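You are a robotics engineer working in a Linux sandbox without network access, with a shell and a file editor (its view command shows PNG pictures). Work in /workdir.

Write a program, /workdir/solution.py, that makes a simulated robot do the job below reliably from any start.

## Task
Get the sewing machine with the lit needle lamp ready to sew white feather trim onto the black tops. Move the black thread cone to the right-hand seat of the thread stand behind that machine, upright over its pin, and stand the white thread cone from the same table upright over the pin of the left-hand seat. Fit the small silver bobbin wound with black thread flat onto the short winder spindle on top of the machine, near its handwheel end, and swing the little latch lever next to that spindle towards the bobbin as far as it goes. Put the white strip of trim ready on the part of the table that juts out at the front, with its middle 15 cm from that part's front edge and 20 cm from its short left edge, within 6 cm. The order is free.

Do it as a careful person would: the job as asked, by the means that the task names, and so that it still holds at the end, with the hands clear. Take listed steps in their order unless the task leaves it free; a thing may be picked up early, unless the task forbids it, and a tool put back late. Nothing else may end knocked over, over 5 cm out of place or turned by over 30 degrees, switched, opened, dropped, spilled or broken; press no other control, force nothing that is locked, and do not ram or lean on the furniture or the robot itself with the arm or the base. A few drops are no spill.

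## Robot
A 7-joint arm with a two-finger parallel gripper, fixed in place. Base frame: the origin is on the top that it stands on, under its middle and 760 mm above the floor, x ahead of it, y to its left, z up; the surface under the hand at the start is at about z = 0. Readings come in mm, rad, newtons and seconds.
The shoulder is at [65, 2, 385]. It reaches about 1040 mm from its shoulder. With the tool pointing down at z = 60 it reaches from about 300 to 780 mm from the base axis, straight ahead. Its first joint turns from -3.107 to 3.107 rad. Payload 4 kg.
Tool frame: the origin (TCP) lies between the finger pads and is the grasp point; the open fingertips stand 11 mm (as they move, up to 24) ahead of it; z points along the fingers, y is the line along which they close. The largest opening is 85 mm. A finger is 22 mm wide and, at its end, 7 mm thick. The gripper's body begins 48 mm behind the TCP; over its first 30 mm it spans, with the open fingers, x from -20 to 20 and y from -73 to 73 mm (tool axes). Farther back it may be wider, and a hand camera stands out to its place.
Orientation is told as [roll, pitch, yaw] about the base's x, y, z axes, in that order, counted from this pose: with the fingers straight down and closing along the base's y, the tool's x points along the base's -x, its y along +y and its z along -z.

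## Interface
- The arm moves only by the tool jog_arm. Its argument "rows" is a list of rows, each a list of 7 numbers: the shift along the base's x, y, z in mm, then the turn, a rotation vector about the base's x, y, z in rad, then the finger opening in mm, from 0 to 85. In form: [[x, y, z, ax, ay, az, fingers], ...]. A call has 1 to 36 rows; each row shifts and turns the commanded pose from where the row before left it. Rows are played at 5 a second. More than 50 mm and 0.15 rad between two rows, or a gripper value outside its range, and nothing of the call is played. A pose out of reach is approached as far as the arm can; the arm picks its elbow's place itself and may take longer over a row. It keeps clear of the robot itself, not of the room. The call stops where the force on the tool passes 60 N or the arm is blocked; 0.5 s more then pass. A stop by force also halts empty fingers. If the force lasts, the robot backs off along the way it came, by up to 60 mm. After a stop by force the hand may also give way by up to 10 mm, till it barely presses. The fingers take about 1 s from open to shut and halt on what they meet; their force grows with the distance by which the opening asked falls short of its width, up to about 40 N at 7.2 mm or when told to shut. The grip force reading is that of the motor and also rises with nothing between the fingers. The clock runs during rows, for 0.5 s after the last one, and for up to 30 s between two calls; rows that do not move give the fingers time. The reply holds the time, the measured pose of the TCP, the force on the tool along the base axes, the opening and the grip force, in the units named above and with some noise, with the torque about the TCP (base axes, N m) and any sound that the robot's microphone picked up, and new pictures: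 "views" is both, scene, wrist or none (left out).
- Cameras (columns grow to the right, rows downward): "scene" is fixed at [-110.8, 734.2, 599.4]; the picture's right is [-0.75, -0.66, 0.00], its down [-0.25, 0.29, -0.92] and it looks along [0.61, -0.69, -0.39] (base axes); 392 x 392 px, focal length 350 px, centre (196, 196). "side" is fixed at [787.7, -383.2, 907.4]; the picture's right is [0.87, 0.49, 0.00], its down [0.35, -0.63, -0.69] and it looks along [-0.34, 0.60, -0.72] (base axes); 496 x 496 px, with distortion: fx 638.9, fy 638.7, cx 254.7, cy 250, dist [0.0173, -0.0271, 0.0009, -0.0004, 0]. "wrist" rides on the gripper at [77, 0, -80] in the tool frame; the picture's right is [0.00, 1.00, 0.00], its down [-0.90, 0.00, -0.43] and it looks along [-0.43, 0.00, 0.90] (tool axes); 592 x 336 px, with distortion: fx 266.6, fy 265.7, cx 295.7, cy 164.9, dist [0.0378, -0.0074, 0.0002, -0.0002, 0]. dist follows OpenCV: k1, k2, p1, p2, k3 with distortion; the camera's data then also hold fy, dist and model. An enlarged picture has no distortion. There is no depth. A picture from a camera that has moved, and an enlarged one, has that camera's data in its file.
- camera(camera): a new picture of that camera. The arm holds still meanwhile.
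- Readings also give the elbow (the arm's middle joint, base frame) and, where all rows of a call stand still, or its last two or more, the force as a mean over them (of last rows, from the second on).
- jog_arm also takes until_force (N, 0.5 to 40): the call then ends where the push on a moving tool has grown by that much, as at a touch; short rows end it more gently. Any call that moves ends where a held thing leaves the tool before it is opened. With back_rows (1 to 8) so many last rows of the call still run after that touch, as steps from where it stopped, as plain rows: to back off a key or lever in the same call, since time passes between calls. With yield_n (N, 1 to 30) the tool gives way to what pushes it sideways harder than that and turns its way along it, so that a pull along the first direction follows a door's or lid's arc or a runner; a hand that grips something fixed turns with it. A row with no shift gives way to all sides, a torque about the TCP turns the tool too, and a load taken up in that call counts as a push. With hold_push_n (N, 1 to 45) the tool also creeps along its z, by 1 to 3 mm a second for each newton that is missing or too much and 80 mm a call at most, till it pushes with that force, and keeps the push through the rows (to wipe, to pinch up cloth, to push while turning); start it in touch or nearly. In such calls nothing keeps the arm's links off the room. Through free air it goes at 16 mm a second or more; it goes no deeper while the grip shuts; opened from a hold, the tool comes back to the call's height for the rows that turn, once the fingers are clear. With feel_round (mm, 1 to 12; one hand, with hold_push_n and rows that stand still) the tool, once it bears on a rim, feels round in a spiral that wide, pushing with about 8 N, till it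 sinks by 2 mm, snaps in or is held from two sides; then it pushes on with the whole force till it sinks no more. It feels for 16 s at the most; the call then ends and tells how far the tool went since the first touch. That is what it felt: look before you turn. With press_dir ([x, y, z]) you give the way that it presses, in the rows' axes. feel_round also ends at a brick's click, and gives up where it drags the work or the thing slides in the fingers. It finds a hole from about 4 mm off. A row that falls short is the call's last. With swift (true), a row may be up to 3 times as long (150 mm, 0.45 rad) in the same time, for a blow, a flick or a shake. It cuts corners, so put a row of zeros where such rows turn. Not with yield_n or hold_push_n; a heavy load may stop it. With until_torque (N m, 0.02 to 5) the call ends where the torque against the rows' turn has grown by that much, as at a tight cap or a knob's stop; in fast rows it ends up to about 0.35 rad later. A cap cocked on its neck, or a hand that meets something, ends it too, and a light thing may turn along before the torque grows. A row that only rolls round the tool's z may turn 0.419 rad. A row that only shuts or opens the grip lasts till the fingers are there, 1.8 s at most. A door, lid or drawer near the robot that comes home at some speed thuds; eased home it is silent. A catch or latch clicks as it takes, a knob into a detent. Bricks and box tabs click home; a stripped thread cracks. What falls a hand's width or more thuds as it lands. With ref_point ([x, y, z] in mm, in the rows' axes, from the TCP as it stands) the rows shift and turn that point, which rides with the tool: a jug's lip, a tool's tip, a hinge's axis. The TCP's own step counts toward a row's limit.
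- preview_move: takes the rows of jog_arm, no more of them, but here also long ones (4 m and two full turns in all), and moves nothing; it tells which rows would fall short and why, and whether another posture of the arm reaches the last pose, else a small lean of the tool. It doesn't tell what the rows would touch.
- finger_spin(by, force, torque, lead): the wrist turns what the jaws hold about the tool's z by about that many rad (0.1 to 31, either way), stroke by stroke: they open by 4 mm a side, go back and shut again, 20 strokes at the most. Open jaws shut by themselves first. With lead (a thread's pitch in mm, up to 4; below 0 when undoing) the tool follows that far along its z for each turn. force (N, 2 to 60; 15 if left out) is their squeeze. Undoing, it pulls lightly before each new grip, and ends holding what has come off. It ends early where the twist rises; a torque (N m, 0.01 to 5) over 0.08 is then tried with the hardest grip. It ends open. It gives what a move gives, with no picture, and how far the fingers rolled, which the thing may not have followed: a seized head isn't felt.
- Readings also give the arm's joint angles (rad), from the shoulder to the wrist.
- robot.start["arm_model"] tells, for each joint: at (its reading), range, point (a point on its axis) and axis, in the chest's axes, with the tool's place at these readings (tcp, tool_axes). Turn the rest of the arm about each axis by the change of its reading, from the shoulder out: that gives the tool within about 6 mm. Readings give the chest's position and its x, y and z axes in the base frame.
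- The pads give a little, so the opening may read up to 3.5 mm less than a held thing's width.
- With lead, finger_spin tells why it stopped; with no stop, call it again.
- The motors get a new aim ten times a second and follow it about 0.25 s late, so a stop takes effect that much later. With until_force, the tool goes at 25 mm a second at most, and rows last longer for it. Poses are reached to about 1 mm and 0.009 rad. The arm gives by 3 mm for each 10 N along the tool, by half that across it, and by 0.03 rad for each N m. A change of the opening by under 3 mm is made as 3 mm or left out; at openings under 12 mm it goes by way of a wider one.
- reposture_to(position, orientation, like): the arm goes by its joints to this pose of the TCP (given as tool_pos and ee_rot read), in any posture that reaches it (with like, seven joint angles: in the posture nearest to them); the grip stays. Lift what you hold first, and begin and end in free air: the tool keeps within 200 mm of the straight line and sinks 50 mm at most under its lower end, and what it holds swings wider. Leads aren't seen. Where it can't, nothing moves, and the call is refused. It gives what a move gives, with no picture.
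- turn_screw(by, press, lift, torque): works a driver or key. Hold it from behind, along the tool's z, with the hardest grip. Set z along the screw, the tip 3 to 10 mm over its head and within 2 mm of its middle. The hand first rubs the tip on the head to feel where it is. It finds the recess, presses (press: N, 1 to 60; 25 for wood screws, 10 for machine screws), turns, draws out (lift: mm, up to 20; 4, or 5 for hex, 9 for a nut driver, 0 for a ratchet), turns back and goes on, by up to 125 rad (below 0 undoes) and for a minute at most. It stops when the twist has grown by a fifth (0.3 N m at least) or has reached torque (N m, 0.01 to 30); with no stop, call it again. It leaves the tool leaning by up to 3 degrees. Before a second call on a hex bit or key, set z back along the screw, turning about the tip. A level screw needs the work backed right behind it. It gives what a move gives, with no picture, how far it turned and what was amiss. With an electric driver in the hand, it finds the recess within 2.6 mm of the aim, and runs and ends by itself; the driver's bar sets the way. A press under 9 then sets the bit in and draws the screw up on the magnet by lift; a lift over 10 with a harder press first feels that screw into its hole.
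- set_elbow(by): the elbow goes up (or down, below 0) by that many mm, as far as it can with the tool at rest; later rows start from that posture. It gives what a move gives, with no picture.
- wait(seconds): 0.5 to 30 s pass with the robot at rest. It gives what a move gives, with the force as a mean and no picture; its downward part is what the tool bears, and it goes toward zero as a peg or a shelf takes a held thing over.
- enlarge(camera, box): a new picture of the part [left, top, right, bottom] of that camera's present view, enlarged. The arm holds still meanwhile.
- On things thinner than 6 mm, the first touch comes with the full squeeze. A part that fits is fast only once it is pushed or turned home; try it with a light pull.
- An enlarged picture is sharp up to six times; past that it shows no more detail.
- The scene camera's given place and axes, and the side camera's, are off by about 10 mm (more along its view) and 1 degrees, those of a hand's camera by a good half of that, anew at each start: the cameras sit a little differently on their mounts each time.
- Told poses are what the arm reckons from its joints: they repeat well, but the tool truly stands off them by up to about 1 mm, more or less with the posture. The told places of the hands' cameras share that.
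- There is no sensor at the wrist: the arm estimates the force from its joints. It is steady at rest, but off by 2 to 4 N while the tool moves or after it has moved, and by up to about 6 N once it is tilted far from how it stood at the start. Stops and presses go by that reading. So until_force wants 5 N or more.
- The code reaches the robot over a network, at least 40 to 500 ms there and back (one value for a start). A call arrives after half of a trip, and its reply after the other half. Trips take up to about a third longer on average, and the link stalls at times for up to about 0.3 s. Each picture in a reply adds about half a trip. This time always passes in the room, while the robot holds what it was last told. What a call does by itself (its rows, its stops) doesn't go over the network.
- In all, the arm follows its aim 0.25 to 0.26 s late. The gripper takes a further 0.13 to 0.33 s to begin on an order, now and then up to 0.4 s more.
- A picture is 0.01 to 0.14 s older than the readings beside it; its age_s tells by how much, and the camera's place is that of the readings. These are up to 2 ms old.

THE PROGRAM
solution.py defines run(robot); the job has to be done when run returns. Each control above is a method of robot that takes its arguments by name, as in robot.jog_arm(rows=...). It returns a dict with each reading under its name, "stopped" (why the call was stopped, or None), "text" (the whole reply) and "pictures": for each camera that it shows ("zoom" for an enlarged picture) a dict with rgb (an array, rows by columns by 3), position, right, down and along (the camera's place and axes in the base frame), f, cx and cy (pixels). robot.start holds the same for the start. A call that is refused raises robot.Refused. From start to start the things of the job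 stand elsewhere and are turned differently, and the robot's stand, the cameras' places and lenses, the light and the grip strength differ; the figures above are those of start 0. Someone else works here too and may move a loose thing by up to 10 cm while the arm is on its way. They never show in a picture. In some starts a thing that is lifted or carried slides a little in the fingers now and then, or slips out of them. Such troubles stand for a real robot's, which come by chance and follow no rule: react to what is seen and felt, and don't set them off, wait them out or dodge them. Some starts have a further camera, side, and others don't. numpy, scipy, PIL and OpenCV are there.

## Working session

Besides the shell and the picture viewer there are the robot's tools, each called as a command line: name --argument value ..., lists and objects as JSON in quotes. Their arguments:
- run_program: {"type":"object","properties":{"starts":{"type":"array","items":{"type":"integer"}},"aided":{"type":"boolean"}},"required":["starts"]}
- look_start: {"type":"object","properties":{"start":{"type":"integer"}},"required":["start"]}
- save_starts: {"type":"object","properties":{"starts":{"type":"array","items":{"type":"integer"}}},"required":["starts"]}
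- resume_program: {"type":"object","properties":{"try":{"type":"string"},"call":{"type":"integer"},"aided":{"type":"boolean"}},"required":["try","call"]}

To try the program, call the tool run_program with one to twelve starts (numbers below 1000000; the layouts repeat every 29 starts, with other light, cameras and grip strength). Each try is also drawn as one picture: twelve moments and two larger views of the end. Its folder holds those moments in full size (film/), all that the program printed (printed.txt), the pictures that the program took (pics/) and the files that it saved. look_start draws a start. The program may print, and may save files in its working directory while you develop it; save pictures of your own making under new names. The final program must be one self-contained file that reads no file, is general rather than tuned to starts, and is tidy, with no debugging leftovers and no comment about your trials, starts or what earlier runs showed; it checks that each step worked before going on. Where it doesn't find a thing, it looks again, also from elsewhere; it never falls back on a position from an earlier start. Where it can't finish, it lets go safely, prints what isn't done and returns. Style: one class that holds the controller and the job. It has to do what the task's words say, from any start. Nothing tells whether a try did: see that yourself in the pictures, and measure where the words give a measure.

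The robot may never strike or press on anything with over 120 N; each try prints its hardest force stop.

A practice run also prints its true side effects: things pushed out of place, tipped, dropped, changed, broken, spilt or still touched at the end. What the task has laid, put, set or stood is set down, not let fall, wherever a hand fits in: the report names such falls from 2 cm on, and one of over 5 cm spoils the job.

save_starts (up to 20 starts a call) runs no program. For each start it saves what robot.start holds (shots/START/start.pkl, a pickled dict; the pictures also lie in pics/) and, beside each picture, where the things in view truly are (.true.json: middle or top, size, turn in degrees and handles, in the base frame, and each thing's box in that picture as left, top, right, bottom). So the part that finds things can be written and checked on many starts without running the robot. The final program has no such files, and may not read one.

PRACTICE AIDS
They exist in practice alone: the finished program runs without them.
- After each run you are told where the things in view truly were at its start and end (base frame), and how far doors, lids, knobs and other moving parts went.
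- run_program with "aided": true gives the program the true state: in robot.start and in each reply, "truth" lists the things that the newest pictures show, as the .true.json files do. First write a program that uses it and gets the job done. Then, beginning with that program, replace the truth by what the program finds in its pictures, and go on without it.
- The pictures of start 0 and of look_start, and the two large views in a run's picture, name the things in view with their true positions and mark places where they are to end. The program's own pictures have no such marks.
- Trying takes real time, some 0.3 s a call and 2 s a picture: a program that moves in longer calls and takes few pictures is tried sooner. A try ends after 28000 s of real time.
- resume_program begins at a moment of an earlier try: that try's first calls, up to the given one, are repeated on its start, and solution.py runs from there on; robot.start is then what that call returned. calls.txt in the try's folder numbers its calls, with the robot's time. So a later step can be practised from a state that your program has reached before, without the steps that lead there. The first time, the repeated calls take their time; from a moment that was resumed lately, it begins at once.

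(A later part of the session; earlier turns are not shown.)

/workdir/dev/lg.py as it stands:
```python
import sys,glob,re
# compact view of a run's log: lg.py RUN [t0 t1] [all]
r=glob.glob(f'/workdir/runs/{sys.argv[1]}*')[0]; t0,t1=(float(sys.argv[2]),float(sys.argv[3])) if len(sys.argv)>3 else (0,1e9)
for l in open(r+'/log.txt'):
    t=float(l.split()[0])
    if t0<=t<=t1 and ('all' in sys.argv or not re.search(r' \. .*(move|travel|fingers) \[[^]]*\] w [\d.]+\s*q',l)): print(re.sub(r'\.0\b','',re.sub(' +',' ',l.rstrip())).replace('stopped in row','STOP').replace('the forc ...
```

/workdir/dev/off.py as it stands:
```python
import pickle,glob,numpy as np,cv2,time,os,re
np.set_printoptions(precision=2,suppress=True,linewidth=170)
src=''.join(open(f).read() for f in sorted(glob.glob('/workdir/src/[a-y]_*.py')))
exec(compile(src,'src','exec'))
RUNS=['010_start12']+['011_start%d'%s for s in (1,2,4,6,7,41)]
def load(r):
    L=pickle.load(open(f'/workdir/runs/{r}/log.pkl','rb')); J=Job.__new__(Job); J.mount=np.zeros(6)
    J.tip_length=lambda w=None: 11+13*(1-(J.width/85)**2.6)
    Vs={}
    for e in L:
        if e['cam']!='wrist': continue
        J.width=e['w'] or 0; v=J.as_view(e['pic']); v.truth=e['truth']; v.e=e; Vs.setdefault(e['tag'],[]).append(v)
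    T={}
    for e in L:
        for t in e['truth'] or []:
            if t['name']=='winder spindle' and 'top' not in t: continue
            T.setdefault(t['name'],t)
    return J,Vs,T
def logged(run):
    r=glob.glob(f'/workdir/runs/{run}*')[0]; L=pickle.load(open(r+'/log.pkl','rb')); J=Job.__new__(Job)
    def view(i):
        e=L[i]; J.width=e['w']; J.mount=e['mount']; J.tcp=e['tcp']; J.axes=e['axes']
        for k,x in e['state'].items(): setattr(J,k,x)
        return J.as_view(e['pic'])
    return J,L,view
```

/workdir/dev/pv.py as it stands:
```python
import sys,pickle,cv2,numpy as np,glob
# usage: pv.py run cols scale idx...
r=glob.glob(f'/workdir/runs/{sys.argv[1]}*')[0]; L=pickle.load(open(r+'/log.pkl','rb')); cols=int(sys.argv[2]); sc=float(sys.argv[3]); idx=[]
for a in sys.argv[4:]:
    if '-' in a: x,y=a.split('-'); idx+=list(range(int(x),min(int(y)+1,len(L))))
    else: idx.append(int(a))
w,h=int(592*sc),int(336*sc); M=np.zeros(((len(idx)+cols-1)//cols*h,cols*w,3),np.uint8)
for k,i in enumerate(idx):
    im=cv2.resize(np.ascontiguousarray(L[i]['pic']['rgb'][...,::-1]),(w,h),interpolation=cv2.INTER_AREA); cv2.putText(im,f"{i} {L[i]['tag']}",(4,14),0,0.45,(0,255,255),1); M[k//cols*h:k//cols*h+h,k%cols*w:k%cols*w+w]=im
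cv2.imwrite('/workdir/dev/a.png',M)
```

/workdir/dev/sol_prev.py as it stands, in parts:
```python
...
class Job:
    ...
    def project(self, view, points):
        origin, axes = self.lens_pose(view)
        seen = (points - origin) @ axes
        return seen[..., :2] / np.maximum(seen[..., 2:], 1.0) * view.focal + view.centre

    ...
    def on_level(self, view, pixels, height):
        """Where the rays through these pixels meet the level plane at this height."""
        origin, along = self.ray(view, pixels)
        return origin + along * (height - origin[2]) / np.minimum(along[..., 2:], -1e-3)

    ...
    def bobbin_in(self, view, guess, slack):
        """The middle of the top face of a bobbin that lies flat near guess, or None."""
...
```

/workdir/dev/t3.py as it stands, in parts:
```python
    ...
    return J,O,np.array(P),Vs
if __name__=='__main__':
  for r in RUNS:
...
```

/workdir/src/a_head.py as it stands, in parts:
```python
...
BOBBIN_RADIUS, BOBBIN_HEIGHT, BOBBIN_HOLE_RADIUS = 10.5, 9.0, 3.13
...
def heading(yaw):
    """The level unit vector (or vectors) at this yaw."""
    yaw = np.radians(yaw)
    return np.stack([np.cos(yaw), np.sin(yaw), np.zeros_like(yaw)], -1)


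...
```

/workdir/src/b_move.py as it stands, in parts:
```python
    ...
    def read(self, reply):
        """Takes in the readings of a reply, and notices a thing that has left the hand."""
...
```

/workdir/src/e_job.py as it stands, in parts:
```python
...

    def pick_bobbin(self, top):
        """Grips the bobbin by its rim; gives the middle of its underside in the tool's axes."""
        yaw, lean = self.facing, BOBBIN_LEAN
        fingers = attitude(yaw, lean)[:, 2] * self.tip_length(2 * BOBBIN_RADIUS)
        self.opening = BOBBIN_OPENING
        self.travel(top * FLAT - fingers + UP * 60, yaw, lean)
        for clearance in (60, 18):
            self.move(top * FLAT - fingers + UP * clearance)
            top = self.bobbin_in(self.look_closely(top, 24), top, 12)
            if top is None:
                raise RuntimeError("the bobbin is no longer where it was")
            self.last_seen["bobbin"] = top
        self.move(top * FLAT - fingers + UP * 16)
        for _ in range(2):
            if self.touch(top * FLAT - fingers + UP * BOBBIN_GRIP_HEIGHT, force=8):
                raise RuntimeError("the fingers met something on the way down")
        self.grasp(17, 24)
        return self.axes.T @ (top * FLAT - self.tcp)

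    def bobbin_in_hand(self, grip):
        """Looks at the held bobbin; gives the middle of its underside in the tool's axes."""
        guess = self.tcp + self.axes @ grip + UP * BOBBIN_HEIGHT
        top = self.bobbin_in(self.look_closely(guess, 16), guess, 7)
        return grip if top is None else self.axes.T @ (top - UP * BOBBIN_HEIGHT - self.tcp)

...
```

run_program --starts '[8,9,10,11,13,14,15,16]' --aided true

```text
start 8: the program ran to its end; ended at 398 s after 202 calls; force stops 5, the hardest at 82 N; side effects: pressed on sewer stand with the arm or base; picture: runs/022_start8/film.png
truly, at the start (base frame, mm): thread cone middle [725.0, 32.0, 318.0], turned -135.0 degrees; thread stand second seat top [583.0, -67.0, 260.0], turned -135.0 degrees; thread cone middle [317.0, 397.0, 58.0], turned -180.0 degrees; thread stand first seat top [725.0, 32.0, 260.0], turned -135.0 degrees; bobbin middle [394.0, 435.0, 5.0], turned 152.0 degrees; winder spindle top [647.0, 272.0, 226.0], turned -135.0 degrees; bobbin winder latch middle [629.0, 248.0, 233.0], turned to 0.0 degrees (shut 0.0, open 26.0); feather trim middle [212.0, 141.0, 1.0], its own corners [[114.0, 222.0, 1.0], [296.0, 46.0, 2.0], [315.0, 70.0, 1.0], [137.0, 241.0, 1.0]], 100% lying open; sewing table front strip top [134.0, 120.0, 0.0], turned -135.0 degrees
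truly, at the end (base frame, mm): thread cone middle [585.0, -68.0, 318.0], turned -134.0 degrees; thread stand second seat top [583.0, -67.0, 260.0], turned -135.0 degrees; thread cone middle [719.0, 28.0, 318.0], turned 80.0 degrees; thread stand first seat top [725.0, 32.0, 260.0], turned -135.0 degrees; bobbin middle [647.0, 272.0, 231.0], turned 157.0 degrees; winder spindle top [647.0, 272.0, 226.0], turned -135.0 degrees; bobbin winder latch middle [635.0, 251.0, 233.0], turned to 26.0 degrees (shut 0.0, open 26.0); feather trim middle [458.0, 440.0, 1.0], its own corners [[431.0, 319.0, 1.0], [506.0, 556.0, 1.0], [477.0, 562.0, 1.0], [403.0, 330.0, 1.0]], 100% lying open; sewing table front strip top [134.0, 120.0, 0.0], turned -135.0 degrees
truly, parts that move: bobbin winder latch turns from 0 (shut) to 26 (open) degrees: 0 at the start, 0 to 26 on the way, 26 at the end; power switch turns from -14 (shut) to 14 (open) degrees: 14 at the start, 14 to 14 on the way, 14 at the end; winder spindle turns from 0 (shut) to 360 (open) degrees: 0 at the start, -0.8 to 0 on the way, -0.8 at the end; needle lamp button slides from 0 (shut) to 3 (open) mm: -0 at the start, -0 to -0 on the way, -0 at the end; handwheel turns from 0 (shut) to 360 (open) degrees: 0 at the start, 0 to 0 on the way, 0 at the end; sew button slides from 0 (shut) to 3 (open) mm: -0 at the start, -0 to -0 on the way, -0 at the end; stitch length dial turns from -90 (shut) to 90 (open) degrees: 0 at the start, 0 to 0 on the way, 0 at the end; pre-tension knob turns from 0 (shut) to 180 (open) degrees: 90 at the start, 90 to 90 on the way, 90 at the end
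the black cone: it slipped out of the fingers
the white cone: it slipped out of the fingers
the white cone: it slipped out of the fingers
the trim: not yet as it should be
the trim: the hand did not get to [763. -55. 173.] (stopped in row 4: the force on the tool passed its limit at 82 N (the readings are from after the stop); the commanded pose is now the measured one)
the trim: the hand did not get to [ 735. -112.  400.] (stopped in row 12: the force on the tool passed its limit at 63 N (the readings are from after the stop); the commanded pose is now the measured one)
the trim: the hand did not get to [ 735. -112.  400.] (stopped in row 3: the force on the tool passed its limit at 67 N (the readings are from after the stop); the commanded pose is now the measured one)
Not done: the trim.
 397.7 mount [ 0.2  1.5 19.8] [-0.3 -0.1  0. ] winder [647.8 274.3 227. ] seats {'right': [584.2, -65.3, 260.7], 'left': [725.5, 34.4, 261.3]} cpu 6

start 9: the program ran to its end; ended at 261 s after 149 calls; force stops 0; side effects: none; picture: runs/022_start9/film.png
truly, at the start (base frame, mm): thread cone middle [725.0, 32.0, 318.0], turned -135.0 degrees; thread stand second seat top [583.0, -67.0, 260.0], turned -135.0 degrees; thread cone middle [372.0, 249.0, 58.0], turned -24.0 degrees; thread stand first seat top [725.0, 32.0, 260.0], turned -135.0 degrees; bobbin middle [343.0, 401.0, 5.0], turned -105.0 degrees; winder spindle top [647.0, 272.0, 226.0], turned -135.0 degrees; bobbin winder latch middle [629.0, 248.0, 233.0], turned to 0.0 degrees (shut 0.0, open 26.0); feather trim middle [212.0, 141.0, 1.0], its own corners [[114.0, 222.0, 1.0], [296.0, 46.0, 2.0], [315.0, 70.0, 1.0], [137.0, 241.0, 1.0]], 100% lying open; sewing table front strip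 top [134.0, 120.0, 0.0], turned -135.0 degrees
truly, at the end (base frame, mm): thread cone middle [583.0, -69.0, 318.0], turned -135.0 degrees; thread stand second seat top [583.0, -67.0, 260.0], turned -135.0 degrees; thread cone middle [726.0, 29.0, 318.0], turned -27.0 degrees; thread stand first seat top [725.0, 32.0, 260.0], turned -135.0 degrees; bobbin middle [647.0, 273.0, 231.0], turned -114.0 degrees; winder spindle top [647.0, 272.0, 226.0], turned -135.0 degrees; bobbin winder latch middle [635.0, 251.0, 233.0], turned to 26.0 degrees (shut 0.0, open 26.0); feather trim middle [443.0, 414.0, 1.0], its own corners [[358.0, 322.0, 1.0], [535.0, 498.0, 1.0], [510.0, 515.0, 1.0], [342.0, 346.0, 1.0]], 100% lying open; sewing table front strip top [134.0, 120.0, 0.0], turned -135.0 degrees; sew button middle [606.0, 321.0, 176.0], slid to -0.0 (shut 0.0, open 3.0); needle lamp button middle [585.0, 300.0, 176.0], slid to -0.0 (shut 0.0, open 3.0); winder spindle middle [647.0, 272.0, 225.0], turned to 13.0 degrees (shut 0.0, open 360.0); power switch middle [561.0, 277.0, 176.0], turned to 14.0 degrees (shut -14.0, open 14.0); pre-tension knob middle [760.0, 462.0, 188.0], turned to 90.0 degrees (shut 0.0, open 180.0); stitch length dial middle [582.0, 295.0, 98.0], turned to 0.0 degrees (shut -90.0, open 90.0); handwheel middle [547.0, 172.0, 150.0], turned to 0.0 degrees (shut 0.0, open 360.0)
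truly, parts that move: bobbin winder latch turns from 0 (shut) to 26 (open) degrees: 0 at the start, 0 to 26 on the way, 26 at the end; power switch turns from -14 (shut) to 14 (open) degrees: 14 at the start, 14 to 14 on the way, 14 at the end; winder spindle turns from 0 (shut) to 360 (open) degrees: 0 at the start, -0.7 to 13.7 on the way, 13 at the end; needle lamp button slides from 0 (shut) to 3 (open) mm: -0 at the start, -0 to -0 on the way, -0 at the end; handwheel turns from 0 (shut) to 360 (open) degrees: 0 at the start, 0 to 0 on the way, 0 at the end; sew button slides from 0 (shut) to 3 (open) mm: -0 at the start, -0 to -0 on the way, -0 at the end; stitch length dial turns from -90 (shut) to 90 (open) degrees: 0 at the start, 0 to 0 on the way, 0 at the end; pre-tension knob turns from 0 (shut) to 180 (open) degrees: 90 at the start, 90 to 90 on the way, 90 at the end
The machine is ready.
 260.7 mount [3.1 3.4 4.8] [ 0.3  0.  -0.4] winder [646.3 271.7 227.2] seats {'right': [582.3, -67.7, 261.3], 'left': [724.1, 31.3, 260.9]} cpu 5

start 10: the program ran to its end; ended at 292 s after 152 calls; force stops 0; side effects: none; picture: runs/022_start10/film.png
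truly, at the start (base frame, mm): thread cone middle [725.0, 32.0, 318.0], turned -135.0 degrees; thread stand second seat top [583.0, -67.0, 260.0], turned -135.0 degrees; thread cone middle [403.0, 269.0, 58.0], turned -42.0 degrees; thread stand first seat top [725.0, 32.0, 260.0], turned -135.0 degrees; bobbin middle [448.0, 314.0, 5.0], turned 131.0 degrees; winder spindle top [647.0, 272.0, 226.0], turned -135.0 degrees; bobbin winder latch middle [629.0, 248.0, 233.0], turned to 0.0 degrees (shut 0.0, open 26.0); feather trim middle [212.0, 141.0, 1.0], its own corners [[114.0, 222.0, 1.0], [296.0, 46.0, 2.0], [315.0, 70.0, 1.0], [137.0, 241.0, 1.0]], 100% lying open; sewing table front strip top [134.0, 120.0, 0.0], turned -135.0 degrees
truly, at the end (base frame, mm): thread cone middle [583.0, -69.0, 318.0], turned -135.0 degrees; thread stand second seat top [583.0, -67.0, 260.0], turned -135.0 degrees; thread cone middle [726.0, 30.0, 318.0], turned -42.0 degrees; thread stand first seat top [725.0, 32.0, 260.0], turned -135.0 degrees; bobbin middle [647.0, 272.0, 231.0], turned 130.0 degrees; winder spindle top [647.0, 272.0, 226.0], turned -135.0 degrees; bobbin winder latch middle [635.0, 251.0, 233.0], turned to 26.0 degrees (shut 0.0, open 26.0); feather trim middle [453.0, 411.0, 1.0], its own corners [[373.0, 321.0, 1.0], [542.0, 493.0, 1.0], [518.0, 510.0, 1.0], [356.0, 345.0, 1.0]], 100% lying open; sewing table front strip top [134.0, 120.0, 0.0], turned -135.0 degrees; sew button middle [606.0, 321.0, 176.0], slid to -0.0 (shut 0.0, open 3.0); needle lamp button middle [585.0, 300.0, 176.0], slid to -0.0 (shut 0.0, open 3.0); winder spindle middle [647.0, 272.0, 225.0], turned to -0.5 degrees (shut 0.0, open 360.0); power switch middle [561.0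, 277.0, 176.0], turned to 14.0 degrees (shut -14.0, open 14.0); pre-tension knob middle [760.0, 462.0, 188.0], turned to 90.0 degrees (shut 0.0, open 180.0); stitch length dial middle [582.0, 295.0, 98.0], turned to 0.0 degrees (shut -90.0, open 90.0); handwheel middle [547.0, 172.0, 150.0], turned to 0.0 degrees (shut 0.0, open 360.0)
truly, parts that move: bobbin winder latch turns from 0 (shut) to 26 (open) degrees: 0 at the start, 0 to 26 on the way, 26 at the end; power switch turns from -14 (shut) to 14 (open) degrees: 14 at the start, 14 to 14 on the way, 14 at the end; winder spindle turns from 0 (shut) to 360 (open) degrees: 0 at the start, -0.7 to 0 on the way, -0.5 at the end; needle lamp button slides from 0 (shut) to 3 (open) mm: -0 at the start, -0 to -0 on the way, -0 at the end; handwheel turns from 0 (shut) to 360 (open) degrees: 0 at the start, 0 to 0 on the way, 0 at the end; sew button slides from 0 (shut) to 3 (open) mm: -0 at the start, -0 to -0 on the way, -0 at the end; stitch length dial turns from -90 (shut) to 90 (open) degrees: 0 at the start, 0 to 0 on the way, 0 at the end; pre-tension knob turns from 0 (shut) to 180 (open) degrees: 90 at the start, 90 to 90 on the way, 90 at the end
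The machine is ready.
 290.9 mount [ 4.1  1.7 -1.9] [ 0.6 -0.7  0.1] winder [647.5 271.9 226.9] seats {'right': [584.6, -68.5, 260.4], 'left': [726.4, 30.3, 260.2]} cpu 5

start 11: the program ran to its end; ended at 268 s after 157 calls; force stops 0; side effects: none; picture: runs/022_start11/film.png
truly, at the start (base frame, mm): thread cone middle [760.0, 67.0, 318.0], turned -135.0 degrees; thread stand second seat top [619.0, -32.0, 260.0], turned -135.0 degrees; thread cone middle [326.0, 377.0, 58.0], turned -152.0 degrees; thread stand first seat top [760.0, 67.0, 260.0], turned -135.0 degrees; bobbin middle [423.0, 399.0, 5.0], turned -75.0 degrees; winder spindle top [682.0, 308.0, 226.0], turned -135.0 degrees; bobbin winder latch middle [664.0, 283.0, 233.0], turned to 0.0 degrees (shut 0.0, open 26.0); feather trim middle [247.0, 177.0, 1.0], its own corners [[149.0, 257.0, 1.0], [332.0, 82.0, 2.0], [350.0, 106.0, 1.0], [172.0, 276.0, 1.0]], 100% lying open; sewing table front strip top [170.0, 156.0, 0.0], turned -135.0 degrees; handwheel middle [582.0, 207.0, 150.0], turned to 0.0 degrees (shut 0.0, open 360.0); power switch middle [596.0, 312.0, 176.0], turned to 14.0 degrees (shut -14.0, open 14.0)
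truly, at the end (base frame, mm): thread cone middle [619.0, -34.0, 318.0], turned -135.0 degrees; thread stand second seat top [619.0, -32.0, 260.0], turned -135.0 degrees; thread cone middle [761.0, 66.0, 318.0], turned -152.0 degrees; thread stand first seat top [760.0, 67.0, 260.0], turned -135.0 degrees; bobbin middle [682.0, 307.0, 231.0], turned -68.0 degrees; winder spindle top [682.0, 308.0, 226.0], turned -135.0 degrees; bobbin winder latch middle [670.0, 286.0, 233.0], turned to 26.0 degrees (shut 0.0, open 26.0); feather trim middle [490.0, 448.0, 1.0], its own corners [[411.0, 349.0, 1.0], [583.0, 533.0, 1.0], [559.0, 551.0, 1.0], [392.0, 372.0, 1.0]], 100% lying open; sewing table front strip top [170.0, 156.0, 0.0], turned -135.0 degrees; power switch middle [596.0, 312.0, 176.0], turned to 14.0 degrees (shut -14.0, open 14.0); needle lamp button middle [621.0, 335.0, 176.0], slid to -0.0 (shut 0.0, open 3.0); sew button middle [641.0, 356.0, 176.0], slid to -0.0 (shut 0.0, open 3.0); winder spindle middle [682.0, 308.0, 225.0], turned to -3.0 degrees (shut 0.0, open 360.0); handwheel middle [582.0, 207.0, 150.0], turned to 0.0 degrees (shut 0.0, open 360.0); stitch length dial middle [617.0, 331.0, 98.0], turned to 0.0 degrees (shut -90.0, open 90.0); reverse lever middle [588.0, 332.0, 56.0], turned to -0.0 degrees (shut 0.0, open 24.0)
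truly, parts that move: bobbin winder latch turns from 0 (shut) to 26 (open) degrees: 0 at the start, 0 to 26 on the way, 26 at the end; handwheel turns from 0 (shut) to 360 (open) degrees: 0 at the start, 0 to 0 on the way, 0 at the end; power switch turns from -14 (shut) to 14 (open) degrees: 14 at the start, 14 to 14 on the way, 14 at the end; winder spindle turns from 0 (shut) to 360 (open) degrees: 0 at the start, -3 to 0 on the way, -3 at the end; sew button slides from 0 (shut) to 3 (open) mm: -0 at the start, -0 to -0 on the way, -0 at the end; needle lamp button slides from 0 (shut) to 3 (open) mm: -0 at the start, -0 to -0 on the way, -0 at the end; stitch length dial turns from -90 (shut) to 90 (open) degrees: 0 at the start, 0 to 0 on the way, 0 at the end; pre-tension knob turns from 0 (shut) to 180 (open) degrees: 90 at the start, 90 to 90 on the way, 90 at the end
the trim: the trim is no longer where it was
The machine is ready.
 267.5 mount [-0.  -1.6 -4.6] [-0.1 -0.4 -0.4] winder [682.5 307.4 226.3] seats {'right': [618.6, -32.4, 260.0], 'left': [760.3, 66.8, 259.9]} cpu 5

start 13: the program ran to its end; ended at 285 s after 159 calls; force stops 0; side effects: none; picture: runs/022_start13/film.png
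truly, at the start (base frame, mm): thread cone middle [760.0, 67.0, 318.0], turned -135.0 degrees; thread stand second seat top [619.0, -32.0, 260.0], turned -135.0 degrees; thread cone middle [407.0, 343.0, 58.0], turned 3.0 degrees; thread stand first seat top [760.0, 67.0, 260.0], turned -135.0 degrees; bobbin middle [493.0, 391.0, 5.0], turned 124.0 degrees; winder spindle top [682.0, 308.0, 226.0], turned -135.0 degrees; bobbin winder latch middle [664.0, 283.0, 233.0], turned to 0.0 degrees (shut 0.0, open 26.0); feather trim middle [247.0, 177.0, 1.0], its own corners [[149.0, 257.0, 1.0], [332.0, 82.0, 2.0], [350.0, 106.0, 1.0], [172.0, 276.0, 1.0]], 100% lying open; sewing table front strip top [170.0, 156.0, 0.0], turned -135.0 degrees
truly, at the end (base frame, mm): thread cone middle [619.0, -34.0, 318.0], turned -128.0 degrees; thread stand second seat top [619.0, -32.0, 260.0], turned -135.0 degrees; thread cone middle [762.0, 67.0, 318.0], turned 3.0 degrees; thread stand first seat top [760.0, 67.0, 260.0], turned -135.0 degrees; bobbin middle [682.0, 307.0, 231.0], turned 112.0 degrees; winder spindle top [682.0, 308.0, 226.0], turned -135.0 degrees; bobbin winder latch middle [670.0, 286.0, 233.0], turned to 26.0 degrees (shut 0.0, open 26.0); feather trim middle [247.0, 177.0, 1.0], its own corners [[149.0, 257.0, 1.0], [332.0, 82.0, 2.0], [350.0, 106.0, 1.0], [172.0, 276.0, 1.0]], 100% lying open; sewing table front strip top [170.0, 156.0, 0.0], turned -135.0 degrees
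truly, parts that move: bobbin winder latch turns from 0 (shut) to 26 (open) degrees: 0 at the start, 0 to 26 on the way, 26 at the end; power switch turns from -14 (shut) to 14 (open) degrees: 14 at the start, 14 to 14 on the way, 14 at the end; handwheel turns from 0 (shut) to 360 (open) degrees: 0 at the start, 0 to 0 on the way, 0 at the end; winder spindle turns from 0 (shut) to 360 (open) degrees: 0 at the start, -6.2 to 0 on the way, -6.2 at the end; needle lamp button slides from 0 (shut) to 3 (open) mm: -0 at the start, -0 to -0 on the way, -0 at the end; sew button slides from 0 (shut) to 3 (open) mm: -0 at the start, -0 to -0 on the way, -0 at the end; stitch length dial turns from -90 (shut) to 90 (open) degrees: 0 at the start, 0 to 0 on the way, 0 at the end; pre-tension knob turns from 0 (shut) to 180 (open) degrees: 90 at the start, 90 to 90 on the way, 90 at the end
the trim: the trim is no longer where it was
the trim: the hand did not get to [ 135. -125.  400.] (out of reach)
the trim: the trim is no longer where it was
the trim: the hand did not get to [ 129. -125.  400.] (out of reach)
Not done: the trim.
 284.8 mount [-1.8 -0.8 -2.1] [ 0.6  0.2 -0.3] winder [683.3 307.7 227.1] seats {'right': [618.8, -32.0, 261.1], 'left': [760.9, 66.6, 260.2]} cpu 5

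start 14: the program ran to its end; ended at 313 s after 187 calls; force stops 1, the hardest at 69 N; side effects: none; picture: runs/022_start14/film.png
truly, at the start (base frame, mm): thread cone middle [725.0, 32.0, 318.0], turned -135.0 degrees; thread stand second seat top [583.0, -67.0, 260.0], turned -135.0 degrees; thread cone middle [365.0, 289.0, 58.0], turned 7.0 degrees; thread stand first seat top [725.0, 32.0, 260.0], turned -135.0 degrees; bobbin middle [387.0, 429.0, 5.0], turned 102.0 degrees; winder spindle top [647.0, 272.0, 226.0], turned -135.0 degrees; bobbin winder latch middle [629.0, 248.0, 233.0], turned to 0.0 degrees (shut 0.0, open 26.0); feather trim middle [212.0, 141.0, 1.0], its own corners [[114.0, 222.0, 1.0], [296.0, 46.0, 2.0], [315.0, 70.0, 1.0], [137.0, 241.0, 1.0]], 100% lying open; sewing table front strip top [134.0, 120.0, 0.0], turned -135.0 degrees
truly, at the end (base frame, mm): thread cone middle [584.0, -69.0, 318.0], turned -136.0 degrees; thread stand second seat top [583.0, -67.0, 260.0], turned -135.0 degrees; thread cone middle [727.0, 30.0, 318.0], turned 7.0 degrees; thread stand first seat top [725.0, 32.0, 260.0], turned -135.0 degrees; bobbin middle [387.0, 429.0, 5.0], turned 102.0 degrees; winder spindle top [647.0, 272.0, 226.0], turned -135.0 degrees; bobbin winder latch middle [635.0, 251.0, 233.0], turned to 26.0 degrees (shut 0.0, open 26.0); feather trim middle [212.0, 141.0, 1.0], its own corners [[114.0, 222.0, 1.0], [296.0, 46.0, 2.0], [315.0, 70.0, 1.0], [137.0, 241.0, 1.0]], 100% lying open; sewing table front strip top [134.0, 120.0, 0.0], turned -135.0 degrees; feather trim middle [366.0, 100.0, 1.0], its own corners [[445.0, 204.0, 1.0], [262.0, 22.0, 1.0], [282.0, -1.0, 1.0], [467.0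, 185.0, 1.0]], 100% lying open; handwheel middle [547.0, 172.0, 150.0], turned to 0.0 degrees (shut 0.0, open 360.0); cut sleeve panel middle [250.0, -159.0, 1.0], its own corners [[218.0, -33.0, 1.0], [126.0, -126.0, 1.0], [239.0, -259.0, 1.0], [352.0, -157.0, 1.0]], 100% lying open; lint brush middle [451.0, -87.0, 6.0], turned -127.0 degrees; bobbin tray middle [559.0, 50.0, 7.0], turned -135.0 degrees; power switch middle [561.0, 277.0, 176.0], turned to 14.0 degrees (shut -14.0, open 14.0); reverse lever middle [552.0, 297.0, 56.0], turned to -0.0 degrees (shut 0.0, open 24.0)
truly, parts that move: bobbin winder latch turns from 0 (shut) to 26 (open) degrees: 0 at the start, 0 to 26 on the way, 26 at the end; power switch turns from -14 (shut) to 14 (open) degrees: 14 at the start, 14 to 14 on the way, 14 at the end; winder spindle turns from 0 (shut) to 360 (open) degrees: 0 at the start, 0 to 2.1 on the way, 2.1 at the end; needle lamp button slides from 0 (shut) to 3 (open) mm: -0 at the start, -0 to -0 on the way, -0 at the end; handwheel turns from 0 (shut) to 360 (open) degrees: 0 at the start, 0 to 0 on the way, 0 at the end; sew button slides from 0 (shut) to 3 (open) mm: -0 at the start, -0 to -0 on the way, -0 at the end; stitch length dial turns from -90 (shut) to 90 (open) degrees: 0 at the start, 0 to 0 on the way, 0 at the end; pre-tension knob turns from 0 (shut) to 180 (open) degrees: 90 at the start, 90 to 90 on the way, 90 at the end
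the bobbin: the hand did not get to [693. 187.  83.] (stopped in row 6: the force on the tool passed its limit at 69 N (the readings are from after the stop); the commanded pose is now the measured one)
the bobbin: the hand did not get to [709. 170. 400.] (out of reach)
the bobbin: the hand did not get to [709. 170. 400.] (out of reach)
the bobbin: the hand did not get to [709. 170. 400.] (out of reach)
the trim: the trim is no longer where it was
the trim: the trim is no longer where it was
the trim: the trim is no longer where it was
the trim: the trim is no longer where it was
Not done: the bobbin, the trim.
 313.0 mount [ 2.9  1.5 -0.1] [0.4 0.1 0.5] winder [646.3 273.1 226.7] seats {'right': [583.9, -68.1, 258.2], 'left': [724.6, 32.5, 261.1]} cpu 6

start 15: the program ran to its end; ended at 253 s after 153 calls; force stops 0; side effects: none; picture: runs/022_start15/film.png
truly, at the start (base frame, mm): thread cone middle [725.0, 32.0, 318.0], turned -135.0 degrees; thread stand second seat top [583.0, -67.0, 260.0], turned -135.0 degrees; thread cone middle [405.0, 301.0, 58.0], turned 109.0 degrees; thread stand first seat top [725.0, 32.0, 260.0], turned -135.0 degrees; bobbin middle [427.0, 403.0, 5.0], turned -92.0 degrees; winder spindle top [647.0, 272.0, 226.0], turned -135.0 degrees; bobbin winder latch middle [629.0, 248.0, 233.0], turned to 0.0 degrees (shut 0.0, open 26.0); feather trim middle [212.0, 141.0, 1.0], its own corners [[114.0, 222.0, 1.0], [296.0, 46.0, 2.0], [315.0, 70.0, 1.0], [137.0, 241.0, 1.0]], 100% lying open; sewing table front strip top [134.0, 120.0, 0.0], turned -135.0 degrees; handwheel middle [547.0, 172.0, 150.0], turned to 0.0 degrees (shut 0.0, open 360.0); winder spindle middle [647.0, 272.0, 225.0], turned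 to 0.0 degrees (shut 0.0, open 360.0); power switch middle [561.0, 277.0, 176.0], turned to 14.0 degrees (shut -14.0, open 14.0); needle lamp button middle [585.0, 300.0, 176.0], slid to -0.0 (shut 0.0, open 3.0); sew button middle [606.0, 321.0, 176.0], slid to -0.0 (shut 0.0, open 3.0)
truly, at the end (base frame, mm): thread cone middle [584.0, -69.0, 318.0], turned -135.0 degrees; thread stand second seat top [583.0, -67.0, 260.0], turned -135.0 degrees; thread cone middle [723.0, 32.0, 318.0], turned 108.0 degrees; thread stand first seat top [725.0, 32.0, 260.0], turned -135.0 degrees; bobbin middle [647.0, 273.0, 231.0], turned -92.0 degrees; winder spindle top [647.0, 272.0, 226.0], turned -135.0 degrees; bobbin winder latch middle [635.0, 251.0, 233.0], turned to 26.0 degrees (shut 0.0, open 26.0); feather trim middle [437.0, 402.0, 1.0], its own corners [[354.0, 310.0, 1.0], [530.0, 484.0, 1.0], [506.0, 502.0, 1.0], [337.0, 335.0, 1.0]], 100% lying open; sewing table front strip top [134.0, 120.0, 0.0], turned -135.0 degrees; sew button middle [606.0, 321.0, 176.0], slid to -0.0 (shut 0.0, open 3.0); needle lamp button middle [585.0, 300.0, 176.0], slid to -0.0 (shut 0.0, open 3.0); winder spindle middle [647.0, 272.0, 225.0], turned to -57.4 degrees (shut 0.0, open 360.0); power switch middle [561.0, 277.0, 176.0], turned to 14.0 degrees (shut -14.0, open 14.0); pre-tension knob middle [760.0, 462.0, 188.0], turned to 90.0 degrees (shut 0.0, open 180.0); stitch length dial middle [582.0, 295.0, 98.0], turned to 0.0 degrees (shut -90.0, open 90.0); handwheel middle [547.0, 172.0, 150.0], turned to 0.0 degrees (shut 0.0, open 360.0)
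truly, parts that move: bobbin winder latch turns from 0 (shut) to 26 (open) degrees: 0 at the start, 0 to 26 on the way, 26 at the end; handwheel turns from 0 (shut) to 360 (open) degrees: 0 at the start, 0 to 0 on the way, 0 at the end; winder spindle turns from 0 (shut) to 360 (open) degrees: 0 at the start, -57.4 to 0 on the way, -57.4 at the end; power switch turns from -14 (shut) to 14 (open) degrees: 14 at the start, 14 to 14 on the way, 14 at the end; needle lamp button slides from 0 (shut) to 3 (open) mm: -0 at the start, -0 to -0 on the way, -0 at the end; sew button slides from 0 (shut) to 3 (open) mm: -0 at the start, -0 to -0 on the way, -0 at the end; stitch length dial turns from -90 (shut) to 90 (open) degrees: 0 at the start, 0 to 0 on the way, 0 at the end; reverse lever turns from 0 (shut) to 24 (open) degrees: -0 at the start, -0 to -0 on the way, -0 at the end
The machine is ready.
 252.9 mount [ -0.5  -4.1 -10.6] [-0.5  0.5 -0.5] winder [646.  272.6 226.3] seats {'right': [582.0, -67.3, 259.1], 'left': [723.3, 32.3, 259.8]} cpu 5

start 16: the program ran to its end; ended at 298 s after 154 calls; force stops 0; side effects: none; picture: runs/022_start16/film.png
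truly, at the start (base frame, mm): thread cone middle [725.0, 32.0, 318.0], turned -135.0 degrees; thread stand second seat top [583.0, -67.0, 260.0], turned -135.0 degrees; thread cone middle [386.0, 280.0, 58.0], turned -23.0 degrees; thread stand first seat top [725.0, 32.0, 260.0], turned -135.0 degrees; bobbin middle [443.0, 361.0, 5.0], turned 3.0 degrees; winder spindle top [647.0, 272.0, 226.0], turned -135.0 degrees; bobbin winder latch middle [629.0, 248.0, 233.0], turned to 0.0 degrees (shut 0.0, open 26.0); feather trim middle [212.0, 141.0, 1.0], its own corners [[114.0, 222.0, 1.0], [296.0, 46.0, 2.0], [315.0, 70.0, 1.0], [137.0, 241.0, 1.0]], 100% lying open; sewing table front strip top [134.0, 120.0, 0.0], turned -135.0 degrees; power switch middle [561.0, 277.0, 176.0], turned to 14.0 degrees (shut -14.0, open 14.0)
truly, at the end (base frame, mm): thread cone middle [582.0, -67.0, 318.0], turned -135.0 degrees; thread stand second seat top [583.0, -67.0, 260.0], turned -135.0 degrees; thread cone middle [725.0, 32.0, 318.0], turned -23.0 degrees; thread stand first seat top [725.0, 32.0, 260.0], turned -135.0 degrees; bobbin middle [647.0, 273.0, 231.0], turned 3.0 degrees; winder spindle top [647.0, 272.0, 226.0], turned -135.0 degrees; bobbin winder latch middle [635.0, 251.0, 233.0], turned to 26.0 degrees (shut 0.0, open 26.0); feather trim middle [451.0, 416.0, 1.0], its own corners [[370.0, 326.0, 1.0], [537.0, 500.0, 1.0], [512.0, 516.0, 1.0], [353.0, 351.0, 1.0]], 100% lying open; sewing table front strip top [134.0, 120.0, 0.0], turned -135.0 degrees; sew button middle [606.0, 321.0, 176.0], slid to -0.0 (shut 0.0, open 3.0); needle lamp button middle [585.0, 300.0, 176.0], slid to -0.0 (shut 0.0, open 3.0); winder spindle middle [647.0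, 272.0, 225.0], turned to -438.2 degrees (shut 0.0, open 360.0); power switch middle [561.0, 277.0, 176.0], turned to 14.0 degrees (shut -14.0, open 14.0); pre-tension knob middle [760.0, 462.0, 188.0], turned to 90.0 degrees (shut 0.0, open 180.0); stitch length dial middle [582.0, 295.0, 98.0], turned to 0.0 degrees (shut -90.0, open 90.0); handwheel middle [547.0, 172.0, 150.0], turned to 0.0 degrees (shut 0.0, open 360.0)
truly, parts that move: bobbin winder latch turns from 0 (shut) to 26 (open) degrees: 0 at the start, 0 to 26 on the way, 26 at the end; power switch turns from -14 (shut) to 14 (open) degrees: 14 at the start, 14 to 14 on the way, 14 at the end; winder spindle turns from 0 (shut) to 360 (open) degrees: 0 at the start, -455.4 to 0 on the way, -438.2 at the end; needle lamp button slides from 0 (shut) to 3 (open) mm: -0 at the start, -0 to -0 on the way, -0 at the end; handwheel turns from 0 (shut) to 360 (open) degrees: 0 at the start, 0 to 0 on the way, 0 at the end; sew button slides from 0 (shut) to 3 (open) mm: -0 at the start, -0 to -0 on the way, -0 at the end; stitch length dial turns from -90 (shut) to 90 (open) degrees: 0 at the start, 0 to 0 on the way, 0 at the end; pre-tension knob turns from 0 (shut) to 180 (open) degrees: 90 at the start, 90 to 90 on the way, 90 at the end
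The machine is ready.
 297.9 mount [ 3.7 -0.6 11.6] [ 0.3 -0.1 -0.5] winder [647.  270.8 226.4] seats {'right': [582.1, -68.0, 261.4], 'left': [724.7, 30.4, 259.8]} cpu 5
```

```bash
cd /workdir; for s in 8 11 13 14; do echo == $s; grep -B1 -E "= trim_in" runs/022_start$s/log.txt | grep -v '^--' | sed "s/'//g; s/, 0.0\]/]/g" | cut -c1-190 | head -14; done; python dev/lg.py 022_start14 130 175 | grep -E "PIC|= " | cut -c1-250 | head -12
```

```text
== 8
 298.9 PIC 47 look_from_each
 298.9 = trim_in {middle: [210.73, 142.81], yaw: 135.86, ends: [[300.72, 64.36], [126.87, 230.83]], length: 251.83, whiteness: 1.3}
 306.5 PIC 48 lay_trim
 306.5 = trim_in {middle: [193.64, 168.25], yaw: 135.78, ends: [[302.43, 58.56], [70.25, 228.39]], length: 296.18, whiteness: 1.24}
 349.6 PIC 49 look_from_each
 349.6 = trim_in {middle: [745.81, 161.65], yaw: 45.51, ends: [[646.51, 54.23], [843.27, 259.05]], length: 295.57, whiteness: 1.29}
 353.6 PIC 50 look_from_each
 353.6 = trim_in {middle: [763.19, -55.19], yaw: 32.65, ends: [[707.09, -199.46], [905.09, -70.28]], length: 248.51, whiteness: 1.14}
== 11
 202.7 PIC 37 look_from_each
 202.7 = trim_in {middle: [244.38, 173.91], yaw: 136.0, ends: [[334.69, 95.72], [160.59, 262.02]], length: 251.89, whiteness: 1.31}
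 209.4 PIC 38 lay_trim
 209.4 = trim_in {middle: [194.11, -9.97], yaw: -111.32, ends: [[205.54, 48.88], [165.18, -63.76]], length: 131.1, whiteness: 1.1}
 221.6 PIC 40 look_from_each
 221.6 = trim_in {middle: [245.15, 174.11], yaw: 135.93, ends: [[334.71, 96.07], [163.51, 261.46]], length: 249.01, whiteness: 1.31}
 228.2 PIC 41 lay_trim
 228.2 = trim_in None
 267.5 PIC 42 look_from_each
 267.5 = trim_in {middle: [490.83, 445.68], yaw: 47.1, ends: [[404.0, 361.4], [568.93, 538.63]], length: 253.34, whiteness: 1.28}
== 13
 238.7 PIC 40 look_from_each
 238.7 = trim_in {middle: [245.22, 173.72], yaw: 136.02, ends: [[335.57, 94.57], [161.1, 261.6]], length: 253.18, whiteness: 1.32}
 246.2 PIC 41 lay_trim
 246.2 = trim_in {middle: [163.31, -69.1], yaw: 64.63, ends: [[140.17, -141.25], [215.21, 31.2]], length: 199.77, whiteness: 1.11}
 265.0 PIC 43 look_from_each
 265.0 = trim_in {middle: [243.71, 178.01], yaw: 136.53, ends: [[335.73, 96.65], [174.8, 247.93]], length: 232.07, whiteness: 1.32}
 272.1 PIC 44 lay_trim
 272.1 = trim_in {middle: [157.55, -68.93], yaw: 62.52, ends: [[139.86, -134.59], [215.11, 39.07]], length: 200.94, whiteness: 1.12}
== 14
 219.9 PIC 48 look_from_each
 219.9 = trim_in {middle: [209.65, 138.93], yaw: 135.91, ends: [[298.82, 61.05], [125.29, 227.24]], length: 251.74, whiteness: 1.29}
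 227.6 PIC 49 lay_trim
 227.6 = trim_in {middle: [20.21, -191.06], yaw: 50.61, ends: [[-29.46, -240.11], [50.36, -144.59]], length: 136.5, whiteness: 1.34}
 247.8 PIC 51 look_from_each
 247.8 = trim_in {middle: [259.79, 94.77], yaw: 139.96, ends: [[299.83, 62.94], [221.86, 128.6]], length: 112.96, whiteness: 1.3}
 260.7 PIC 52 lay_trim
 260.7 = trim_in {middle: [211.42, 136.99], yaw: 141.45, ends: [[299.51, 61.21], [106.85, 188.26]], length: 241.19, whiteness: 1.25}
 272.1 PIC 54 look_from_each
 272.1 = trim_in {middle: [210.71, 139.42], yaw: 135.8, ends: [[299.1, 61.1], [127.86, 228.28]], length: 250.35, whiteness: 1.28}
 278.9 PIC 55 lay_trim
 278.9 = trim_in {middle: [33.34, -175.15], yaw: 29.42, ends: [[-32.23, -239.87], [118.35, -149.29]], length: 187.5, whiteness: 1.28}
 296.0 PIC 57 look_from_each
 296.0 = trim_in {middle: [260.12, 93.83], yaw: 139.67, ends: [[300.31, 62.74], [223.05, 129.02]], length: 112.76, whiteness: 1.29}
 134.6 PIC 28 look_at_cone
 136 PIC 29 look_at_cone
 136 = cones_in [{'tube': [726.29, 30.16, 370.53], 'colour': 'white'}]
 139.8 PIC 30 look_from_each
 139.8 = dark_spots_in [[384.97, 428.32, 9], [571.94, 261.59, 9], [508.67, 225.89, 9], [512.61, 246.47, 9], [601.57, 321.62, 9]]
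 139.8 PIC 31 find_bobbin
 139.8 = bobbin_in None
 139.8 PIC 32 find_bobbin
 139.8 = bobbin_in None
 139.8 PIC 33 find_bobbin
 139.8 = bobbin_in None
 139.8 PIC 34 find_bobbin
```

```bash
cd /workdir; python dev/pv.py 022_start14 3 0.7 30 31 48 49 50 51; cp dev/a.png dev/b.png; python dev/pv.py 022_start8 3 0.7 46 47 48 49; python - <<'E'
import cv2,numpy as np
a=cv2.imread('/workdir/dev/b.png'); b=cv2.imread('/workdir/dev/a.png'); cv2.imwrite('/workdir/dev/a.png',np.vstack([a,b]))
E
python dev/lg.py 022_start14 130 175 | grep -E "PIC|= " | cut -c1-200 | tail -n +13 | grep -v None; python dev/lg.py 022_start8 300 350 all | sed 's/ q .*//' | cut -c1-150
```

```text
 139.8 PIC 35 find_bobbin
 144.6 PIC 36 look_from_each
 144.6 = dark_spots_in [[438.24, 197.97, 9], [407.78, 143.78, 9], [266.67, 26.92, 9], [513.1, 250.66, 9], [382.89, 107.09, 9]]
 144.6 PIC 37 find_bobbin
 144.6 PIC 38 find_bobbin
 144.6 PIC 39 find_bobbin
 144.6 PIC 40 find_bobbin
 144.6 PIC 41 find_bobbin
 148.2 PIC 42 look_from_each
 148.2 = dark_spots_in [[413.76, -134.09, 9], [690.2, 186.72, 9], [342.98, -138.4, 9], [618.01, -139.2, 9], [504.28, 267.61, 9], [486.48, -35.01, 9], [552.34, 246.33, 9], [269.85, 25.29, 9], [307.51, 
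 148.2 PIC 43 find_bobbin
 148.2 PIC 44 find_bobbin
 148.2 = bobbin_in [697.56, 185.86, 3.81]
 303.2 . lay_trim travel [216.8, 148, 339.3] w 85.3
 305 . travel move [216.7, 148.9, 171.1] w 85.3
 306.5 . lay_trim move [217.1, 149.3, 66.8] w 85.3 [('feathe', [212, 141, 1], None)]
 306.5 PIC 48 lay_trim
 306.5 = trim_in {'middle': [193.64, 168.25, 0], 'yaw': 135.78, 'ends': [[302.43, 58.56, 0], [70.25, 228.39, 0]], 'length': 296.18, 'whiteness': 1.24}
 309.2 . lay_trim fingers [217.1, 149.3, 66.5] w 29.6 [('feathe', [212, 141, 1], None)]
 310.3 . lay_trim move [217.1, 149, 39.1] w 29.6 [('feathe', [212, 141, 1], None)]
 313.2 . lay_trim touch [216.5, 148.9, 26.9] w 30 STOP 10: force [('feathe', [212, 142, 1], None)]
 325.1 . lay_trim brush [216.9, 149, 27.3] w 2.1 [('feathe', [215, 147, 1], None)]
 326.4 . grasp fingers [216.9, 149, 27.3] w 2.1 [('feathe', [215, 147, 1], None)]
 327.5 . lay_trim move [216.7, 149, 33.9] w 2.1 [('feathe', [215, 147, 2], None)]
 329.3 . lay_trim move [239.7, 210.1, 35.2] w 2.1 [('feathe', [229, 194, 2], None)]
 333.1 . lay_trim move [384, 360.7, 36.5] w 2.1 [('feathe', [386, 363, 2], None)]
 336.5 . lay_trim move [454.9, 432.6, 36.3] w 2.1 [('feathe', [450, 436, 2], None)]
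 339.1 . lay_trim touch [454.6, 433.4, 26.3] w 2.1 STOP 8: forcee [('feathe', [448, 437, 1], None)]
 341.8 . lay_trim brush [454.8, 433.2, 23.8] w 45.1 [('feathe', [458, 440, 1], None)]
 343.1 . lay_trim move [454.3, 431.4, 81.3] w 45.1 [('feathe', [458, 440, 1], None)]
 345.1 . lay_trim fingers [454.3, 432.2, 81.7] w 85.3 [('feathe', [458, 440, 1], None)]
 347.9 . look_from travel [454.8, 433, 339.7] w 85.3
 349.6 . travel move [424.9, 375.3, 400] w 85.3
 349.6 PIC 49 look_from_each
 349.6 = trim_in {'middle': [745.81, 161.65, 0], 'yaw': 45.51, 'ends': [[646.51, 54.23, 0], [843.27, 259.05, 0]], 'length': 295.57, 'whiteness': 1.29}
```

View /workdir/dev/a.png

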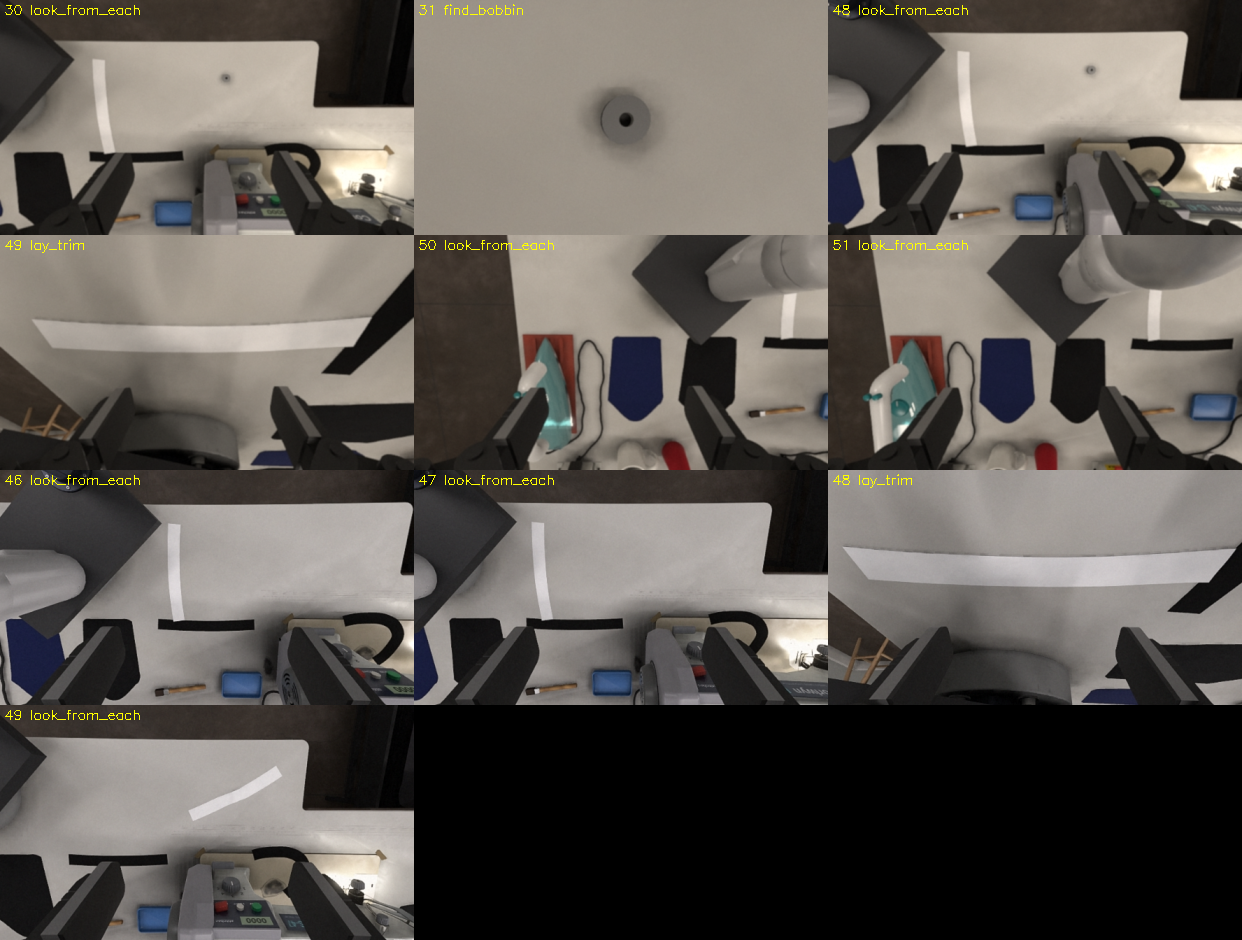

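```bash
cd /workdir/dev; cat > tb.py <<'E'
# bobbin test set: every logged close view
from off import *
import sys
def cases():
    for r in sorted(glob.glob('/workdir/runs/0[12]*/log.txt')):
        r=r.split('/')[-2]
        if r<'016': continue
        try: J,L,view=logged(r)
        except Exception: continue
        lines=open(f'/workdir/runs/{r}/log.txt').read().split('\n'); truth=None; tr={}
        for l in lines:
            m=re.search(r"\('bobbin', \[([^]]*)\], (\d+)",l)
            if m: truth=np.array(eval(m.group(1)))
            m=re.search(r'PIC (\d+)',l)
            if m: tr[int(m.group(1))]=truth
        for i,e in enumerate(L):
            if e['tag'] in('find_bobbin','pick_bobbin','bobbin_in_hand'):
                v=view(i); h,w=v.grey.shape
                z=9 if e['tag']!='bobbin_in_hand' else J.tcp[2]-17
                yield r,i,e['tag'],J,v,J.on_level(v,[w/2,h/2],z),tr.get(i)
if __name__=='__main__':
    tiles=[]
    for r,i,tag,J,v,g,t in cases():
        top=J.bobbin_in(v,g,7 if tag=='bobbin_in_hand' else 12)
        im=np.clip(v.rgb[...,::-1],0,255).astype(np.uint8).copy(); h,w=im.shape[:2]
        if top is not None:
            for R in (BOBBIN_RADIUS,BOBBIN_HOLE_RADIUS):
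                cv2.polylines(im,[J.project(v,top+heading(np.arange(0,360,10.))*R).astype(np.int32)],True,(0,255,0),2)
        im=cv2.resize(im[:,w//2-h//2:w//2+h//2],(100,100),interpolation=cv2.INTER_AREA); cv2.putText(im,f"{r[1:3]}_{r.split('start')[1]} {i}",(1,10),0,0.35,(0,255,255),1)
        if sys.argv[1]=='all' or (sys.argv[1]=='none')==(top is None): tiles.append(im)
    n=13; tiles+=[tiles[0]*0]*(-len(tiles)%n); cv2.imwrite('a.png',np.vstack([np.hstack(tiles[k:k+n]) for k in range(0,len(tiles),n)]))
E
python tb.py all
```

```text
(no output)
```

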